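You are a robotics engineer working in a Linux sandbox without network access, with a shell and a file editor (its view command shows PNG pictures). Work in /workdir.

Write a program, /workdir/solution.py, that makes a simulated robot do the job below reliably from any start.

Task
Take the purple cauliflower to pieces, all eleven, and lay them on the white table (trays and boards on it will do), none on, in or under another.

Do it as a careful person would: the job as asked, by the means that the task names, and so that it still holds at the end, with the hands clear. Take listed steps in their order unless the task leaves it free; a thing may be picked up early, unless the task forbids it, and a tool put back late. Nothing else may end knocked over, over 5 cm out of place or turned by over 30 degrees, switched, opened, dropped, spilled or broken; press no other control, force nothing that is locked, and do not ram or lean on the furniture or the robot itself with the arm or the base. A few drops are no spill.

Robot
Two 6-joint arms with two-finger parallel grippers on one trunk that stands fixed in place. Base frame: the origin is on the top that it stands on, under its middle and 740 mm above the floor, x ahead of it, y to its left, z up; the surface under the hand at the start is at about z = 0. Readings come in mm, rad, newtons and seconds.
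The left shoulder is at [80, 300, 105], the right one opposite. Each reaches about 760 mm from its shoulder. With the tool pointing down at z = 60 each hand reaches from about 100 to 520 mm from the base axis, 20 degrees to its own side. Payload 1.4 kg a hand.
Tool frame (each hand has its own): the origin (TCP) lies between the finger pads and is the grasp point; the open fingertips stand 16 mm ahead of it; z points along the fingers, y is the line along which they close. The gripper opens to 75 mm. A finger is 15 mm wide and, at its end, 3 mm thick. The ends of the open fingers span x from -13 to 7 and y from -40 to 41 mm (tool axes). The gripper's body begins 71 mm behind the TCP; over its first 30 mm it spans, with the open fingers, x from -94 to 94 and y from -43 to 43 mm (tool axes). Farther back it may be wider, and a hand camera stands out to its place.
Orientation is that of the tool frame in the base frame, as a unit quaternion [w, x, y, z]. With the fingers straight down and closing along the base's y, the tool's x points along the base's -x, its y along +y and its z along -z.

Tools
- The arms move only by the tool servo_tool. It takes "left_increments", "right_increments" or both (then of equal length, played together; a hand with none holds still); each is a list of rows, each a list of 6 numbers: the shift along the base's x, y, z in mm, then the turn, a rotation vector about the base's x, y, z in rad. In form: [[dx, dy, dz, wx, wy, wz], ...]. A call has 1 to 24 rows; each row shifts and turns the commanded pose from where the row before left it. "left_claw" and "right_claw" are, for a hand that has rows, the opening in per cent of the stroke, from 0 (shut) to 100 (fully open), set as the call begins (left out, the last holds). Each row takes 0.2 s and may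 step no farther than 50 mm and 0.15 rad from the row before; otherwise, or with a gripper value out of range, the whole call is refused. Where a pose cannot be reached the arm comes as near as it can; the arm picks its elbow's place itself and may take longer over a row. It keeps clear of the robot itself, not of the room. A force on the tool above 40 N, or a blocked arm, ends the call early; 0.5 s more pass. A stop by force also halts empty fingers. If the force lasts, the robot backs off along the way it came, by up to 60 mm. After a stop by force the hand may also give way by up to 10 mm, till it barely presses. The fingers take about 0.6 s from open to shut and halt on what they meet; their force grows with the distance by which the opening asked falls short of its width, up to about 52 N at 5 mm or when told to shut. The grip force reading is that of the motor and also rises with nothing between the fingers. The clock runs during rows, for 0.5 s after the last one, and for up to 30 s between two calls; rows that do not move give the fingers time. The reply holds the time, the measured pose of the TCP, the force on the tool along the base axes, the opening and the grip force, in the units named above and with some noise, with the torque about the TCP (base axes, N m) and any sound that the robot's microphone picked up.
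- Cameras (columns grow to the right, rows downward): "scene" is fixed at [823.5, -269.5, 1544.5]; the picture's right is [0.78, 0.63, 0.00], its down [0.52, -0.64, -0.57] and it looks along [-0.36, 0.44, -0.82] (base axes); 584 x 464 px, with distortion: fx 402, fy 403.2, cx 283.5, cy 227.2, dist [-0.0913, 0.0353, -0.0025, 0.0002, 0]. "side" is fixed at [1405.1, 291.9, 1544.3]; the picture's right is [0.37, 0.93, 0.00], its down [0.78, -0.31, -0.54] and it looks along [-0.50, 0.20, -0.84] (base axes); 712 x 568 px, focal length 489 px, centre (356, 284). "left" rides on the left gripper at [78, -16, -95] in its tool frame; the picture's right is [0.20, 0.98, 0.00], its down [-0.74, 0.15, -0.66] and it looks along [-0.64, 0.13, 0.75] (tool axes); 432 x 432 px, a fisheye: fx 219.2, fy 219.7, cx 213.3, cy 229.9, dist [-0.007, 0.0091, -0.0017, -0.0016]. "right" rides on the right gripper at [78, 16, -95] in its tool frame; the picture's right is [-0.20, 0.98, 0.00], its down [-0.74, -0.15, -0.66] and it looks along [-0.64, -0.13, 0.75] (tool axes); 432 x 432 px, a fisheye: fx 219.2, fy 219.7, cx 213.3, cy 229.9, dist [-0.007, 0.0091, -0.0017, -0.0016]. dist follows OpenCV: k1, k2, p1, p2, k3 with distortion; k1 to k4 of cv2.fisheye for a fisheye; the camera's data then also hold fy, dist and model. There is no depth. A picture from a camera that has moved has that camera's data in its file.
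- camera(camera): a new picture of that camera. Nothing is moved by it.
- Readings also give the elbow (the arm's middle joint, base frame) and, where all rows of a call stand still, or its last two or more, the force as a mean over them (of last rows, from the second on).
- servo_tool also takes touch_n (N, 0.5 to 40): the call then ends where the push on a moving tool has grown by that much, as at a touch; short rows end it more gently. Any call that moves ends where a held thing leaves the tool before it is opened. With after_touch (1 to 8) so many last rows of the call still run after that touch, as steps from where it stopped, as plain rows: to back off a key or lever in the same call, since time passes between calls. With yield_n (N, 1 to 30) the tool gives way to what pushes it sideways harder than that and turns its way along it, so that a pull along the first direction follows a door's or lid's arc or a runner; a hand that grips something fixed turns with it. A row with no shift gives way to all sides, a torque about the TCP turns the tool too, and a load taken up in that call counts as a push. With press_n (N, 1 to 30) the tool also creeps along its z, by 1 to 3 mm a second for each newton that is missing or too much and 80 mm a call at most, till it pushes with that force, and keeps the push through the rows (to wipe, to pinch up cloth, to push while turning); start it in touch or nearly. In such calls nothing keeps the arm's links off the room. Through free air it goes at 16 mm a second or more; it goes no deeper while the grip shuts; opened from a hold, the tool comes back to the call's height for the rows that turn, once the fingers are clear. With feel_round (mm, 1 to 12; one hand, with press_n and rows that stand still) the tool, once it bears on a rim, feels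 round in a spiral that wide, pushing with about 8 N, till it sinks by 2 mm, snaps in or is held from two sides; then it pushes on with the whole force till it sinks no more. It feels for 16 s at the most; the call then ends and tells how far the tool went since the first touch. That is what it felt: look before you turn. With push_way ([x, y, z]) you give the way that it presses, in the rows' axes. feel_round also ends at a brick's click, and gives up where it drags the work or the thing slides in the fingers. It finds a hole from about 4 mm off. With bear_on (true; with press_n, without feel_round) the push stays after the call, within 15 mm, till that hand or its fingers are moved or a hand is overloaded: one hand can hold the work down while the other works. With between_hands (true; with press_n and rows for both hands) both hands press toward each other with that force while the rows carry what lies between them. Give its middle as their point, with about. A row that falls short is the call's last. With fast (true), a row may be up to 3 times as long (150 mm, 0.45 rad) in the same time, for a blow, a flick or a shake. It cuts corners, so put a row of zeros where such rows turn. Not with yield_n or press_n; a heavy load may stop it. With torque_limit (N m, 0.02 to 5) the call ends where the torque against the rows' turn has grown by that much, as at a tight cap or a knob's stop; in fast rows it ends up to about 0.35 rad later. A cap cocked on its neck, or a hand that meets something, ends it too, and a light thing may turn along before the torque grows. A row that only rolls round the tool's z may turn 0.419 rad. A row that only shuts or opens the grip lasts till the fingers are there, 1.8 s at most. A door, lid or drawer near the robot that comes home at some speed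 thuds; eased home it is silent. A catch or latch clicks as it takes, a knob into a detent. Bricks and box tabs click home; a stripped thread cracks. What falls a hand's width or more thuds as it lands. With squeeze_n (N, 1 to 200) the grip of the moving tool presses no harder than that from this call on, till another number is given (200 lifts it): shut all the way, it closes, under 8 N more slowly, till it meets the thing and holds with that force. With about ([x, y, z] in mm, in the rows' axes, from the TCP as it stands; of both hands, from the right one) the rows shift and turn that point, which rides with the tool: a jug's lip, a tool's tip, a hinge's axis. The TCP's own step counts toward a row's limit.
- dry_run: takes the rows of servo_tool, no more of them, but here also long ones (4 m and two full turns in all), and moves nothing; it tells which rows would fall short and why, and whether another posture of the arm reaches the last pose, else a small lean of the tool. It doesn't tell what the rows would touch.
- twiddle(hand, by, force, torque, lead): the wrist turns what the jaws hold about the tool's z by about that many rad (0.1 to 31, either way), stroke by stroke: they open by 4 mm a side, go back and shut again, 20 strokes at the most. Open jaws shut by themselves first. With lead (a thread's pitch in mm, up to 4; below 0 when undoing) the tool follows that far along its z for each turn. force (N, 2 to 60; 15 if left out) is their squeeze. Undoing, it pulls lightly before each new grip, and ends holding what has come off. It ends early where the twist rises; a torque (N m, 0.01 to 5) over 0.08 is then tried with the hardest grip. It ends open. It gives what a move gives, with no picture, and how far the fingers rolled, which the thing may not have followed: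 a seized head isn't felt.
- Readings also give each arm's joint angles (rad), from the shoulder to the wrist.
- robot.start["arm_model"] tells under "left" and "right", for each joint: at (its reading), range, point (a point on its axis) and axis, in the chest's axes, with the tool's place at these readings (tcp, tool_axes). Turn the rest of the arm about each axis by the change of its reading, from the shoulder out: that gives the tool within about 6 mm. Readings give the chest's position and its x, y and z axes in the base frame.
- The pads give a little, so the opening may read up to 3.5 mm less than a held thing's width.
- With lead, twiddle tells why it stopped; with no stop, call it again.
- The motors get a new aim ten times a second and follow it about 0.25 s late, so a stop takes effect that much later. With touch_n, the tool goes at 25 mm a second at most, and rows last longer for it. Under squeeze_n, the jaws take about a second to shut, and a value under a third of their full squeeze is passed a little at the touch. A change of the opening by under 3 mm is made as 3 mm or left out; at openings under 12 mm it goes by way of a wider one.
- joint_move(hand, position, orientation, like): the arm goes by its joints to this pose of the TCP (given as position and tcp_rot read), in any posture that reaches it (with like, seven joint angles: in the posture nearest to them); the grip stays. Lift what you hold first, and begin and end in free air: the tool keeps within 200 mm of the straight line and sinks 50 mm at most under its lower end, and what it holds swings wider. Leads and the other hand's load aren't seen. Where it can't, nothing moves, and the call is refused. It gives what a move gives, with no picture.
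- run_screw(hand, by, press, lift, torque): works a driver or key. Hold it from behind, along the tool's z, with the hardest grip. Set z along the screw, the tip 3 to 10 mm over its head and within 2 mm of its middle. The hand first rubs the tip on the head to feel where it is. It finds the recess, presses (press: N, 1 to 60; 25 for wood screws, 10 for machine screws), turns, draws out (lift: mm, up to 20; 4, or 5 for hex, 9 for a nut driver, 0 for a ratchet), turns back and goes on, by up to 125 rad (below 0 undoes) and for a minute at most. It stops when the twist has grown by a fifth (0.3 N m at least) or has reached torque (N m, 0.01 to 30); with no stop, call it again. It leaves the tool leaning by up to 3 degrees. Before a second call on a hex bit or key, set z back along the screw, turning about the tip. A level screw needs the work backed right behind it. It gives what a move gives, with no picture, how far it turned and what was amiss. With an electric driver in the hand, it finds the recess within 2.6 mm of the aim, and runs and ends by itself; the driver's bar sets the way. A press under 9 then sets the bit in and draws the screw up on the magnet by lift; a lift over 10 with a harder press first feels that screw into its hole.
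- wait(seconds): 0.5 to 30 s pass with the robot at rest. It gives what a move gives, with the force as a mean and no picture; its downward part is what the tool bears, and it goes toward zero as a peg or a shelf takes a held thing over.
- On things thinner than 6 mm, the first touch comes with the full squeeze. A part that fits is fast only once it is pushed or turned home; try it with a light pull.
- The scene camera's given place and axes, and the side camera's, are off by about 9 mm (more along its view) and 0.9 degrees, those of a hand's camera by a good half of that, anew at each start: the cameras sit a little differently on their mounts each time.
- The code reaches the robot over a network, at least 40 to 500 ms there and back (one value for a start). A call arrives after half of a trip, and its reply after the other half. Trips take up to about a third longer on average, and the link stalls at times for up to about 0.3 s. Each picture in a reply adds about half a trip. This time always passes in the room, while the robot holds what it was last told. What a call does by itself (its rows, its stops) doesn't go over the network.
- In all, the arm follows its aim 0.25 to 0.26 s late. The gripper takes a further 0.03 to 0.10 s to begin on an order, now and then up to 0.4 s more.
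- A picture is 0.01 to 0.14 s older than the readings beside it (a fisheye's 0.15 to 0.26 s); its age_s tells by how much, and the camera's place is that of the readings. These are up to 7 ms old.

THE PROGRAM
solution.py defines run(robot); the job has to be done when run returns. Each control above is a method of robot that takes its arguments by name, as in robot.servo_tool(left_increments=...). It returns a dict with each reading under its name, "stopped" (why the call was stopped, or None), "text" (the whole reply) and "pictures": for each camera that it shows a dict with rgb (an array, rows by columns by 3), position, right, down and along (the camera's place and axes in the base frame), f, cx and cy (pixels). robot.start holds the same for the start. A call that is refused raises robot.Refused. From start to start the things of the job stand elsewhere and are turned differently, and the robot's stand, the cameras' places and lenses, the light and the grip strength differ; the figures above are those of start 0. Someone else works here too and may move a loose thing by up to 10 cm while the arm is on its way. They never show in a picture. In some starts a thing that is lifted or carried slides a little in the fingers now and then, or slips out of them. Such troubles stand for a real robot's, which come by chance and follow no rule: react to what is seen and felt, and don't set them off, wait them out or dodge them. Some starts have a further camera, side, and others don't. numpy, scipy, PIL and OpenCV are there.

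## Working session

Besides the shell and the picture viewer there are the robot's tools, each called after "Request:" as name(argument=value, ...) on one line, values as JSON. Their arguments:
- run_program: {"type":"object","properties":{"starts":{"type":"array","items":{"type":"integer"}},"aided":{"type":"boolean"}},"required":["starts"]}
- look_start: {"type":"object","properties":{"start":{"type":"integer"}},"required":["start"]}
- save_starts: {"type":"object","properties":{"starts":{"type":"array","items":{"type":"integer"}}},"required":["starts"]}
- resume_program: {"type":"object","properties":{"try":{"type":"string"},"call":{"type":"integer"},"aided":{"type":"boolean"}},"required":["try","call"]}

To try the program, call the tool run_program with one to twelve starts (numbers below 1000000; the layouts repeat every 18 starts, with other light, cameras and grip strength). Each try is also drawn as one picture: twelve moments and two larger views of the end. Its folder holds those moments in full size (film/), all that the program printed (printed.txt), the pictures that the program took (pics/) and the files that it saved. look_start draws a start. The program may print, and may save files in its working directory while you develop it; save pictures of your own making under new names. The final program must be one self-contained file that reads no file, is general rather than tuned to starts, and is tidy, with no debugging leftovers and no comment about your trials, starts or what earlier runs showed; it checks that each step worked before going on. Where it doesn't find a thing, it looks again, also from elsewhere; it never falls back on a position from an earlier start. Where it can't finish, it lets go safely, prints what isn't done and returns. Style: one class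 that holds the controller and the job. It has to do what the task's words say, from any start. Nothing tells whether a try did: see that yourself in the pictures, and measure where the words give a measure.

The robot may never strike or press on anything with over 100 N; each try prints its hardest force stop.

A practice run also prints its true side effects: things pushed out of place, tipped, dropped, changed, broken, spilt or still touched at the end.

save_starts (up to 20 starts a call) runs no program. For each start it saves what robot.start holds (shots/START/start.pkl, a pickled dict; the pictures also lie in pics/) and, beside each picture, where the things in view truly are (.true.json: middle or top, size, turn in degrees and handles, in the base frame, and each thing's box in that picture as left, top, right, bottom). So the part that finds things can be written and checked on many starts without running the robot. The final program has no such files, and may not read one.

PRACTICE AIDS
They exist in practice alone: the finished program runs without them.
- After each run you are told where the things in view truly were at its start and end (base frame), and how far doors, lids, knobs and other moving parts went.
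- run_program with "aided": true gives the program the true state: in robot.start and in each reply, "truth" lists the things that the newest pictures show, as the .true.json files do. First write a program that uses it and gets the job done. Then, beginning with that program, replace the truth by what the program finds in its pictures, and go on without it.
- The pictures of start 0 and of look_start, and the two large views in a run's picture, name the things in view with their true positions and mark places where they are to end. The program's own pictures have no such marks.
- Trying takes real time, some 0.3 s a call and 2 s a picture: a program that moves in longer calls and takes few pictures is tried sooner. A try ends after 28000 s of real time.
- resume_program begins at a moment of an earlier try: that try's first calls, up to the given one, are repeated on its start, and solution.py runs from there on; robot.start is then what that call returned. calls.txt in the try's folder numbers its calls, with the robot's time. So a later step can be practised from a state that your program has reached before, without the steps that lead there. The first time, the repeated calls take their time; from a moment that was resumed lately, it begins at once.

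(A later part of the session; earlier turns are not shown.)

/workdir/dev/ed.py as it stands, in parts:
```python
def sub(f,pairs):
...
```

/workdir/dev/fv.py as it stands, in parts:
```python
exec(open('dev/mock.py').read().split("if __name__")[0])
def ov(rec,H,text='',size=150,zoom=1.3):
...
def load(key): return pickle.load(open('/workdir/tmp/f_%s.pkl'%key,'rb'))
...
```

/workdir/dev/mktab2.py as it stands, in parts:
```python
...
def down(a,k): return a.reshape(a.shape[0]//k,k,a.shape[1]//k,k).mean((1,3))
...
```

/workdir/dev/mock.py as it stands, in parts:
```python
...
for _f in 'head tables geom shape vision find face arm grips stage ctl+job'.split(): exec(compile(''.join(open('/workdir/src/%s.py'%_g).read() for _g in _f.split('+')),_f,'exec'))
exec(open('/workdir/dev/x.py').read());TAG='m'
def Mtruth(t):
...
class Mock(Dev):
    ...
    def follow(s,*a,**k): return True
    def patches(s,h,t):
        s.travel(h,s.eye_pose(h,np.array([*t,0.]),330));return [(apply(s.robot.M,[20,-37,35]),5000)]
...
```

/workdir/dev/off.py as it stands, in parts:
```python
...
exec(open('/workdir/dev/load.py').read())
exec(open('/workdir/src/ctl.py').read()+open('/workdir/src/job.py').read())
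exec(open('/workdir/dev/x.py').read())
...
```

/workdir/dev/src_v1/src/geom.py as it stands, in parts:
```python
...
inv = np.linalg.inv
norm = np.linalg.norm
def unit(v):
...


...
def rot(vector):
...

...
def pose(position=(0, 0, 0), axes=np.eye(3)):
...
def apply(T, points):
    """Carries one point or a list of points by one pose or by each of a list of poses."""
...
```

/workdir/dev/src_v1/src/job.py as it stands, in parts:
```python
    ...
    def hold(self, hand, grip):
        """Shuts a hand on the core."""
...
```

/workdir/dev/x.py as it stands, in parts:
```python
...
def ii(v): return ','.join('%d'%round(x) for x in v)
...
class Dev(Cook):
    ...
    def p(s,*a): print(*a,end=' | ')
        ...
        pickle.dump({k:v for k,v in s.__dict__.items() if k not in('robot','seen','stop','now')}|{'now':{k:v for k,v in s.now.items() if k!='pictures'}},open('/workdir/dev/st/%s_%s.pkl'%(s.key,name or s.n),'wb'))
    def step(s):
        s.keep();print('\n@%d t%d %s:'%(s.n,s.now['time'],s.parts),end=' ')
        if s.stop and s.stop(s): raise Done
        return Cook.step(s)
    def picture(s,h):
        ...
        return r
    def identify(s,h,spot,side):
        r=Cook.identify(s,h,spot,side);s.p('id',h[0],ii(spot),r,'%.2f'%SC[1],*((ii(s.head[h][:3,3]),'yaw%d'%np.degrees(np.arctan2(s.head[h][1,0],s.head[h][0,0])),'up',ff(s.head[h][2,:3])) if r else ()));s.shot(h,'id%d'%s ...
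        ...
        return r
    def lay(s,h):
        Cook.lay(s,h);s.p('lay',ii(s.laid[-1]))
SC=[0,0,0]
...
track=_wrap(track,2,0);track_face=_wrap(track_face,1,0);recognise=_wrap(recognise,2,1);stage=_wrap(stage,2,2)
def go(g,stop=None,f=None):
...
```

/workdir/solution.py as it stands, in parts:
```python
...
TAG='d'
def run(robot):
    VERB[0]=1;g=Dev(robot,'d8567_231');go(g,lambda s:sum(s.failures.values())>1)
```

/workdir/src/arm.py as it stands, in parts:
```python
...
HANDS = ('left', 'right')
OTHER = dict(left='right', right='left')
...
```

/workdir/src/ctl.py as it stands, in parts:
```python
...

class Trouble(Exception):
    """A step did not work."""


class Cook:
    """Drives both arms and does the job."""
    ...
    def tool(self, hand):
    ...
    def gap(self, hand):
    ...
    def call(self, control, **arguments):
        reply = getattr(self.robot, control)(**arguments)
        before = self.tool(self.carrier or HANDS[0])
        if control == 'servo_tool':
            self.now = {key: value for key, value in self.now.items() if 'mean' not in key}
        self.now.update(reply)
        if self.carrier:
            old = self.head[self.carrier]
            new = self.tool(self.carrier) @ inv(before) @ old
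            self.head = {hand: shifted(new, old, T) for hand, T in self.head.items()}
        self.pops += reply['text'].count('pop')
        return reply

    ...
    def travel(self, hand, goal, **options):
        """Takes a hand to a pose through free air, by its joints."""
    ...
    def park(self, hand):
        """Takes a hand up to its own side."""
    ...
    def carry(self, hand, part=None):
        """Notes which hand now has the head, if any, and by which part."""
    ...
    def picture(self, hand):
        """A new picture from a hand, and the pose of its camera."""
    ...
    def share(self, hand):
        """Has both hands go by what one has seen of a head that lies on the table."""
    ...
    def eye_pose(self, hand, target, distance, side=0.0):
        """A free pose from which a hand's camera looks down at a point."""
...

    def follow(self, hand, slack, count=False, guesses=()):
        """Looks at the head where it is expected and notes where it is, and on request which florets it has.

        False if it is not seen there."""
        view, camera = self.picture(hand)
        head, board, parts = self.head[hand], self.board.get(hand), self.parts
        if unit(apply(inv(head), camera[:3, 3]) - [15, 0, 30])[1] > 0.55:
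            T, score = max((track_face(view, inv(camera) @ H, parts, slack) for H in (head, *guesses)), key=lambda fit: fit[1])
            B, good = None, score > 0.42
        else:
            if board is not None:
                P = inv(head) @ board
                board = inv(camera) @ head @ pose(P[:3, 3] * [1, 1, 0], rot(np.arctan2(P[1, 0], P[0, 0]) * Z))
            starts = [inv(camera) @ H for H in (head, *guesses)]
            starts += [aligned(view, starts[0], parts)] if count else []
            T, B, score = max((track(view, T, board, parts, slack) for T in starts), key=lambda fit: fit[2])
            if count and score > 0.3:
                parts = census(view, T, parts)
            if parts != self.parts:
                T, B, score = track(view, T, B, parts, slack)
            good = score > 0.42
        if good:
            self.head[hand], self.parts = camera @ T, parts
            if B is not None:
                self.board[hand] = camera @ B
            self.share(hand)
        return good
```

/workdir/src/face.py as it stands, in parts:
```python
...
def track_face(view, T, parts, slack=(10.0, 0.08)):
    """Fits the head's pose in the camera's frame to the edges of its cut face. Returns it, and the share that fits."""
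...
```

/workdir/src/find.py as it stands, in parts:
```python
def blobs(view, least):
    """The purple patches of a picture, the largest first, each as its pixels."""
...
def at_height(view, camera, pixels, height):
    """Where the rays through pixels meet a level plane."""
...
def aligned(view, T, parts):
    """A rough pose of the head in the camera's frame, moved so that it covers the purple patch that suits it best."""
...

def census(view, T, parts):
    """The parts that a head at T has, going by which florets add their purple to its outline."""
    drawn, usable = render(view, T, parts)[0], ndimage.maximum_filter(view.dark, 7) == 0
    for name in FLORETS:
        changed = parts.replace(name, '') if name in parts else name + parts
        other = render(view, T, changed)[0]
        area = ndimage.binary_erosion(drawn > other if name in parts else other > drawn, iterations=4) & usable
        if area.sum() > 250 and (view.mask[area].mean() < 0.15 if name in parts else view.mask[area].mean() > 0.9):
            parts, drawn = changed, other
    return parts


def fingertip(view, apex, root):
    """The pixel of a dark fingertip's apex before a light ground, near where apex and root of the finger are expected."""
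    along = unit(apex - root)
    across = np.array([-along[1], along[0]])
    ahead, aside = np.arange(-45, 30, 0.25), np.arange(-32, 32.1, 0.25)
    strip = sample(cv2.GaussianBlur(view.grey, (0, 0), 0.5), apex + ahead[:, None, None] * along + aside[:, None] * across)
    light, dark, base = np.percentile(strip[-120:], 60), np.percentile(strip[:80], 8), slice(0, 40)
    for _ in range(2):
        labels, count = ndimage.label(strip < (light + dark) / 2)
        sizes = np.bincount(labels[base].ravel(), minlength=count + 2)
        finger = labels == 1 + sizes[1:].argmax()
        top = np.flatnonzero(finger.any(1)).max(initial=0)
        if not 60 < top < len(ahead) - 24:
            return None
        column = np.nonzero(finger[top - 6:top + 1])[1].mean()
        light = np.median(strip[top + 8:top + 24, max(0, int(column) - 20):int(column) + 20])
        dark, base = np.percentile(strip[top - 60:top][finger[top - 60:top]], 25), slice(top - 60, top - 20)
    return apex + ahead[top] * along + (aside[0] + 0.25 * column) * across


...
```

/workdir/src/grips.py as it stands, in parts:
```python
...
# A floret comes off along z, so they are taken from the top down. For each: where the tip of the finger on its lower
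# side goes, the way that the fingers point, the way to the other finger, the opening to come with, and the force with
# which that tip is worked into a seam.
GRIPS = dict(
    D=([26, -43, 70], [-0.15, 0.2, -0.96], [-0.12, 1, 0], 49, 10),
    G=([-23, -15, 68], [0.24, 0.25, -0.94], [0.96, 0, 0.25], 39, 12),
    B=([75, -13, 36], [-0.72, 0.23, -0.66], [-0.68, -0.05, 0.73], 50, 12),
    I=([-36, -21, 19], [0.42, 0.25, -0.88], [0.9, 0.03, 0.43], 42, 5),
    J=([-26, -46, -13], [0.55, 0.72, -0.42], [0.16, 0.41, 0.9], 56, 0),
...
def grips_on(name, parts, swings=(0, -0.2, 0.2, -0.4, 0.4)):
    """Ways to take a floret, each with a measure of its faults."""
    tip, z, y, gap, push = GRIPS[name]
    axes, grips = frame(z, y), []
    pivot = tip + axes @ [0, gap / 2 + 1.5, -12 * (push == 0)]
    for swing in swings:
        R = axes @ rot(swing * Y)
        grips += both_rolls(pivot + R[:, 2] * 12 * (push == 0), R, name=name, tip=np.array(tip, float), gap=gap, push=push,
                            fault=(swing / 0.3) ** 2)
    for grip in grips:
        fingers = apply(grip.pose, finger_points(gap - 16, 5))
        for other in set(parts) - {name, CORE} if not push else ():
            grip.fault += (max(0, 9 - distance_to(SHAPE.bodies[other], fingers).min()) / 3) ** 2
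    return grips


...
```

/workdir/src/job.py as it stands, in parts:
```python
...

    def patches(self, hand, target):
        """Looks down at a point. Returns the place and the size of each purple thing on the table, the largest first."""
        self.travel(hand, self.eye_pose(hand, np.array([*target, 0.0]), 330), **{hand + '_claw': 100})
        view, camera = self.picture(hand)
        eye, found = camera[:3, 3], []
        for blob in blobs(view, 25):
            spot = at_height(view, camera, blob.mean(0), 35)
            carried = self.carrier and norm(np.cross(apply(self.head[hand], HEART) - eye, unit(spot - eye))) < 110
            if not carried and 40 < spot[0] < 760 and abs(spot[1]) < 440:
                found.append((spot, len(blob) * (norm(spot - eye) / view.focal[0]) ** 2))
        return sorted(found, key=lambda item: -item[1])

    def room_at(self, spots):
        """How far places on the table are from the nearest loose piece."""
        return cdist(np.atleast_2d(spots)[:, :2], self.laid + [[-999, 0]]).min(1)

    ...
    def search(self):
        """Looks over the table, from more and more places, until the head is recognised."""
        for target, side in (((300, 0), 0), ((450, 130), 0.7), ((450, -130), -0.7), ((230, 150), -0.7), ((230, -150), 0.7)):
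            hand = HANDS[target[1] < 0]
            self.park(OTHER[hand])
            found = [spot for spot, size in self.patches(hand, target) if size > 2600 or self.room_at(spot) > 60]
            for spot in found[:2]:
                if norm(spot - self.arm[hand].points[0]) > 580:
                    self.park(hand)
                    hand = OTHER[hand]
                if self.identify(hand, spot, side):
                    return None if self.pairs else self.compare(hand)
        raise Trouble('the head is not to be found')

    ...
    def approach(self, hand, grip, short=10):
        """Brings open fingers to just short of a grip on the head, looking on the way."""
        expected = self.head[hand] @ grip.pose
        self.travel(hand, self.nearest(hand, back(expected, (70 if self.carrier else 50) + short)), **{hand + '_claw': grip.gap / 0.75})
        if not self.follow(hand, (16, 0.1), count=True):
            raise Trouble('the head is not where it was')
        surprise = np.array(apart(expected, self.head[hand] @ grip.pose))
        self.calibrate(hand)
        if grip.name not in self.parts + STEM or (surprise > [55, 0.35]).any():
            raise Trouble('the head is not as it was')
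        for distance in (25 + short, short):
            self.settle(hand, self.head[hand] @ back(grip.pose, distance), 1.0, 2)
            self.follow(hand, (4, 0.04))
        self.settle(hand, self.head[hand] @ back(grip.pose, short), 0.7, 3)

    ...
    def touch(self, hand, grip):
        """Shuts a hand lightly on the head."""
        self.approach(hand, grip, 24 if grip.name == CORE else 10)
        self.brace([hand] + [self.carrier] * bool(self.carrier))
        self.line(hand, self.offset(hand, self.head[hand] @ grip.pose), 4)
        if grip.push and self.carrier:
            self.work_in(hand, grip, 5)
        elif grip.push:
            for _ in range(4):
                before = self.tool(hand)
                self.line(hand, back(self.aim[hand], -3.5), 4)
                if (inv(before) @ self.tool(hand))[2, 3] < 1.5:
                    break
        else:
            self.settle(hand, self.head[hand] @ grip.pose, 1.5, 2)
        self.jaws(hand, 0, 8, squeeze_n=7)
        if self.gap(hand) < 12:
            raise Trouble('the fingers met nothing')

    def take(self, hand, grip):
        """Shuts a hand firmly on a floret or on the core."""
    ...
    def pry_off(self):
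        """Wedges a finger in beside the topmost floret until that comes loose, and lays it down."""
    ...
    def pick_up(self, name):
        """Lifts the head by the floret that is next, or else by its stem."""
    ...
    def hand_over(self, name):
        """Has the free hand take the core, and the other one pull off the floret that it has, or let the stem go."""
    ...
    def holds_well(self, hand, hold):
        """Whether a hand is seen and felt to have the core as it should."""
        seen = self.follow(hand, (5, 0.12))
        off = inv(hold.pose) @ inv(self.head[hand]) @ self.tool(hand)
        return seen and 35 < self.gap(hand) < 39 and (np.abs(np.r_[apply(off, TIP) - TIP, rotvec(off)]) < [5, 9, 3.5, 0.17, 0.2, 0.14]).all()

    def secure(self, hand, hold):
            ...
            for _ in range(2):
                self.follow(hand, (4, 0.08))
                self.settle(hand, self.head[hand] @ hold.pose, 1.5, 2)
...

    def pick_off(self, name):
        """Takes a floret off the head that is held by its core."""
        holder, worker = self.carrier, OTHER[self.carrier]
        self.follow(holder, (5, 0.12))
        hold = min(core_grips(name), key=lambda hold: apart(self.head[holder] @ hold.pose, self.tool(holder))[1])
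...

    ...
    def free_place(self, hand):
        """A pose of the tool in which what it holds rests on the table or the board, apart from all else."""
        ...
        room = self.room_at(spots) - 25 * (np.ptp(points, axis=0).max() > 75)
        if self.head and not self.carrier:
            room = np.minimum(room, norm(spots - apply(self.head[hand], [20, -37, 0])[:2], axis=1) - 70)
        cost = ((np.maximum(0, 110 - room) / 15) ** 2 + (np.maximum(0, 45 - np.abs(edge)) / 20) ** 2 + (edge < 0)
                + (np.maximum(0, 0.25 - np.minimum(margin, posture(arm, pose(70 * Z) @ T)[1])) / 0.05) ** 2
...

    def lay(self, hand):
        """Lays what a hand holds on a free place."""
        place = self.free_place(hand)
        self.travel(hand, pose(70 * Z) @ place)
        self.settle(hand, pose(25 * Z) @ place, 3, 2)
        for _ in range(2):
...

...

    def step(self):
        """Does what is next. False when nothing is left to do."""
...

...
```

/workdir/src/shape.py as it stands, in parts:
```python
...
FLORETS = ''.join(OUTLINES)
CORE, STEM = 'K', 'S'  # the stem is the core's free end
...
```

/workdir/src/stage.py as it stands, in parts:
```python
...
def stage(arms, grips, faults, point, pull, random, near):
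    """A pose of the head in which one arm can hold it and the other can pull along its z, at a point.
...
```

View /workdir/tmp/v.png

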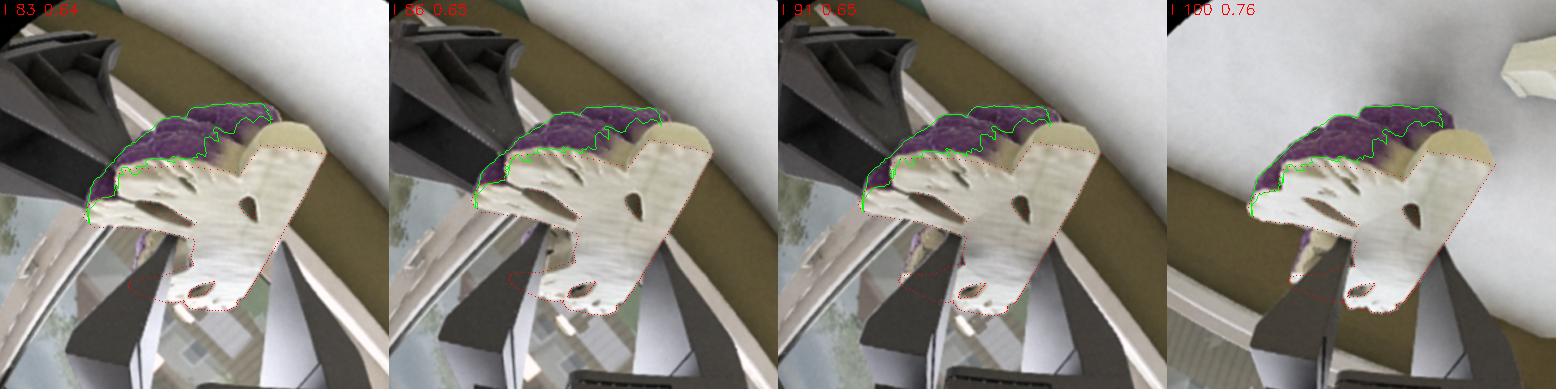

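```bash
cd /workdir; python - <<'E'
import sys;sys.path.insert(0,'dev')
from ed import sub
sub('src/ctl.py',[
("""        reply = getattr(self.robot, control)(**arguments)
""","""        try:
            reply = getattr(self.robot, control)(**arguments)
        except self.robot.Refused as refusal:
            raise Trouble(f'a call was refused: {refusal}') from refusal
"""),
(("    def follow(self",None),'''    def follow(self, hand, slack, face=False, count=False, guesses=()):
        """Looks at the head where it is expected and notes where it is, and on request which florets it has.

        It goes by the cut face if told to or if that is what shows, else by the dome. False if it is not seen there."""
        view, camera = self.picture(hand)
        head, board, parts = self.head[hand], self.board.get(hand), self.parts
        starts = [inv(camera) @ H for H in (head, *guesses)]
        if face or unit(apply(inv(head), camera[:3, 3]) - [15, 0, 30])[1] > 0.55:
            T, score = max((track_face(view, T, parts, slack) for T in starts), key=lambda fit: fit[1])
            B = None
        else:
            if board is not None:
                P = inv(head) @ board
                board = inv(camera) @ head @ pose(P[:3, 3] * [1, 1, 0], rot(np.arctan2(P[1, 0], P[0, 0]) * Z))
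            if count:
                possible = FLORETS.replace('D', '') if self.carrier else FLORETS
                T, B, score, parts = recount(view, starts[0], board, parts, possible, slack)
            else:
                T, B, score = max((track(view, T, board, parts, slack) for T in starts), key=lambda fit: fit[2])
        if score > 0.42:
            self.head[hand], self.parts = camera @ T, parts
            if B is not None:
                self.board[hand] = camera @ B
            self.share(hand)
        return score > 0.42
'''),
])
sub('src/find.py',[
("def census(view, T, parts):","def census(view, T, parts, possible):"),
("""    for name in FLORETS:
        changed""","""    for name in possible:
        changed"""),
("def fingertip(",'''def recount(view, T, B, parts, possible, slack):
    """Like track, from a rough pose, for a head that may have other florets than was thought. Also returns its parts."""
    def fit(parts):
        return (*max((track(view, start, B, parts, slack) for start in (T, aligned(view, T, parts))), key=lambda fit: fit[2]), parts)

    best = fit(parts)
    if best[2] < 0.42 and len(parts) > 2:
        fewer = max((fit(parts.replace(name, '')) for name in parts if name != CORE), key=lambda fit: fit[2])
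        best = fewer if fewer[2] > 0.55 else best
    counted = census(view, best[0], best[3], possible) if best[2] > 0.3 else best[3]
    if counted not in (best[3], CORE):
        best = (*track(view, *best[:2], counted, slack), counted)
    return best


def fingertip('''),
])
sub('src/grips.py',[
("""that which""" if 0 else """the opening to come with, and the force with
# which that tip is worked into a seam.""","""the opening to come with, the force with
# which that tip is worked into a seam, and the least opening of a grip that goes deep enough to hold."""),
("49, 10),","49, 10, 12),"),("39, 12),","39, 12, 19),"),("50, 12),","50, 12, 22),"),("42, 5),","42, 5, 19),"),
(", 0),\n",", 0, 12),\n"),("52, 0))","52, 0, 12))"),
("tip, z, y, gap, push = GRIPS[name]","tip, z, y, gap, push, _ = GRIPS[name]"),
])
sub('src/job.py',[
(("    def patches(","    def room_at("),'''    def patches(self, hand):
        """The place and the size of each purple thing that a hand sees lying on the table, the largest first."""
        view, camera = self.picture(hand)
        eye, found = camera[:3, 3], []
        loads = [apply(self.tool(each), self.load[each]) for each in HANDS if len(self.load[each])]
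        for blob in blobs(view, 25):
            spot = at_height(view, camera, blob.mean(0), 30)
            carried = any(norm(np.cross(points - eye, unit(spot - eye)), axis=1).min() < 35 for points in loads)
            if not carried and 40 < spot[0] < 760 and abs(spot[1]) < 440 and norm(spot - eye) < 3 * (eye[2] - 30):
                found.append((spot, len(blob) * (norm(spot - eye) / view.focal[0]) ** 2))
        return sorted(found, key=lambda item: -item[1])

    def look_down(self, hand, target):
        """Takes an empty hand over a point of the table. Returns the patches that it sees."""
        self.travel(hand, self.eye_pose(hand, np.array([*target, 0.0]), 330), **{hand + '_claw': 100})
        return self.patches(hand)

'''),
("in self.patches(hand, target) if","in self.look_down(hand, target) if"),
("""        if not self.follow(hand, (16, 0.1), count=True):""","""        face = grip.name == CORE
        if not self.follow(hand, (16, 0.1), face, count=True):"""),
("""            self.follow(hand, (4, 0.04))
        self.settle""","""            self.follow(hand, (4, 0.04), face)
        self.settle"""),
("""        if self.gap(hand) < 12:
            raise Trouble('the fingers slid off')

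    def let_go""","""        if self.gap(hand) < (GRIPS[grip.name][-1] - self.failures[grip.name] if grip.push else 12):
            raise Trouble('the grip is too shallow')

    def let_go"""),
("seen = self.follow(hand, (5, 0.12))","seen = self.follow(hand, (5, 0.12), face=True)"),
("self.follow(hand, (4, 0.08))","self.follow(hand, (4, 0.08), face=True)"),
("self.follow(holder, (5, 0.12))","self.follow(holder, (5, 0.12), face=True)"),
("""        place = self.free_place(hand)
        self.travel(hand, pose(70 * Z) @ place)
""","""        for _ in range(3):
            place = self.free_place(hand)
            self.travel(hand, pose(70 * Z) @ place)
            strays = [spot[:2] for spot, _ in self.patches(hand) if self.room_at(spot) > 45 and self.room_by_head(spot) > 90]
            self.laid += strays
            if cdist(strays + [[-999, 0]], [apply(place, self.load[hand].mean(0))[:2]]).min() > 75:
                break
"""),
("""        if self.head and not self.carrier:
            room = np.minimum(room, norm(spots - apply(self.head[hand], [20, -37, 0])[:2], axis=1) - 70)
""","""        room = np.minimum(room, self.room_by_head(spots) - 70)
"""),
("    def identify(",'''    def room_by_head(self, spots):
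        """How far places on the table are from the middle of the head, if that lies there."""
        middle = apply(self.head['left'], [20, -37, 0])[:2] if self.head and not self.carrier else [-999, 0]
        return norm(np.atleast_2d(spots)[:, :2] - middle, axis=1)

    def identify('''),
(("    def step(self)",None),'''    def unload(self):
        """Has the hand that carries the head, or what is left of it, take it for a piece to lay down."""
        hand, points = self.carrier, self.load[self.carrier]
        self.park(OTHER[hand])
        self.carry(None)
        self.head, self.load[hand] = {}, points

    def step(self, name):
        """Does what is next on the way to having a part lie loose on the table."""
        laden = [hand for hand in HANDS if hand != self.carrier and len(self.load[hand])]
        if laden:
            self.lay(laden[0])
        elif name == CORE:
            self.unload()
        elif not self.head:
            self.search()
        elif self.held == CORE:
            self.pick_off(name)
        elif self.carrier:
            self.hand_over(name)
        elif name == 'D':
            self.pry_off()
        else:
            self.pick_up(name)

    @staticmethod
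    def attempt(action, *arguments):
        """Does something. False if it ran into trouble."""
        try:
            action(*arguments)
            return True
        except Trouble as trouble:
            print('Trouble:', trouble)
            return False

    def work(self):
        """Takes the florets off one by one, then lays the core down. One that fails again and again ends the job."""
        while self.failures[CORE] < TRIES:
            name = next((name for name in GRIPS if name in self.parts), CORE)
            name = name if self.failures[name] < TRIES else CORE
            if name == CORE and not any(map(len, self.load.values())):
                break
            if not self.attempt(self.step, name):
                self.failures[name] += 1
                self.attempt(self.recover)
        for hand in HANDS:
            self.attempt(self.park, hand)
        if self.parts != CORE:
            print(f'Not done: {len(self.parts) - 1} florets are still on the core.')
'''),
])
sub('src/ctl.py',[("class Trouble(","TRIES = 8  # for each part\n\n\nclass Trouble(")])
open('src/run.py','w').write('''

def run(robot):
    Cook(robot).work()
''')
sub('dev/x.py',[("def step(s):","def step(s,name):"),("Cook.step(s)","Cook.step(s,name)"),
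("    def lay(s,h):\n","    def attempt(s,*a): return Cook.attempt(*a)\n    def patches(s,h):\n        r=Cook.patches(s,h);new=[ii(p[:2]) for p,_ in r if s.room_at(p)>45 and s.room_by_head(p)>90]\n        if new: s.p('new',*new)\n        return r\n    def lay(s,h):\n"),
])
sub('dev/mock.py',[("    def patches(s,h,t):","    def patches(s,h): return []\n    def look_down(s,h,t):")])
E
cat > dev/final.sh <<'E'
#!/bin/bash
cd /workdir/src; cat head.py tables.py geom.py shape.py vision.py find.py face.py arm.py grips.py stage.py ctl.py job.py run.py > ../solution.py
E
cat > dev/f2.py <<'E'
TAG='d'
def run(robot):
    VERB[0]=0;g=Dev(robot);go(g,lambda s:sum(s.failures.values())>7)
E
grep -n "12, 19\|0, 12)" src/grips.py | head -12; bash dev/b.sh f2.py; python dev/mock.py 0 2>&1 | cut -c1-250
```

```text
9:    D=([26, -43, 70], [-0.15, 0.2, -0.96], [-0.12, 1, 0], 49, 10, 12),
10:    G=([-23, -15, 68], [0.24, 0.25, -0.94], [0.96, 0, 0.25], 39, 12, 19),
13:    J=([-26, -46, -13], [0.55, 0.72, -0.42], [0.16, 0.41, 0.9], 56, 0, 12),
14:    H=([-18, -46, -13], [0.2, 0.95, -0.22], [0.05, 0.22, 0.97], 68, 0, 12),
15:    E=([-5, -54, 39], [-0.36, 0.68, -0.64], [0.78, 0.59, 0.19], 58, 0, 12),
16:    F=([13, -63, -15], [-0.1, 0.93, -0.33], [0.05, 0.33, 0.94], 58, 0, 12),
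17:    C=([46, -52, -15], [-0.62, 0.66, -0.4], [-0.24, 0.31, 0.92], 58, 0, 12),
18:    A=([62, -15, -14], [-0.95, 0.18, -0.25], [-0.19, 0.03, 0.98], 52, 0, 12))

== start 0
@0 t0 ABCDEFGHIJK: 435,122,12 yaw4 | cal 0,0,0,0,0,0 0,0,0,0,0,0 mount 0:0,0,0 1:1,2,-5 | 
@5 t16 ABCDEFGHIJK: TURN | D l f7.1 cost9.7 | yaw-116 | 
@21 t47 ABCDEFGHIJK: TURN | D r f4.0 cost81.9 | yaw-156 | 
@38 t78 ABCDEFGHIJK: D l f0.4 cost1.4 | lay 449,248 | 
@65 t142 ABCEFGHIJK: G l f1.8 cost1.8 | 
@81 t169 ABCEFGHIJK: stage5.5 228,-13,222 up0.9 | K r f0.0  | lay 557,244 | 
@98 t206 ABCEFHIJK: stage6.9 297,-29,179 up0.6 | B l f0.4  | lay 340,236 | 
@118 t245 ACEFHIJK: stage9.1 460,-30,136 up0.2 | I l f0.4  | lay 291,122 | 
@139 t293 ACEFHJK: stage11.7 399,-31,349 up-0.5 | J l f0.5  | lay 296,17 | 
@156 t330 ACEFHK: stage8.8 196,-42,250 up0.9 | H l f0.0  | lay 185,154 | 
@177 t381 ACEFK: stage5.2 279,-64,155 up0.4 | E l f0.2  | lay 518,139 | 
@199 t427 ACFK: stage6.7 365,-19,247 up0.8 | F l f0.4  | lay 415,115 | 
@221 t473 ACK: stage7.9 330,29,173 up0.4 | C l f0.0  | lay 480,22 | 
@240 t514 AK: stage7.8 395,16,261 up1.0 | A l f0.0  | lay 166,38 | 
@260 t561 K: 
@261 t565 K: lay 503,-113 | 
end K t586 cpu9
```

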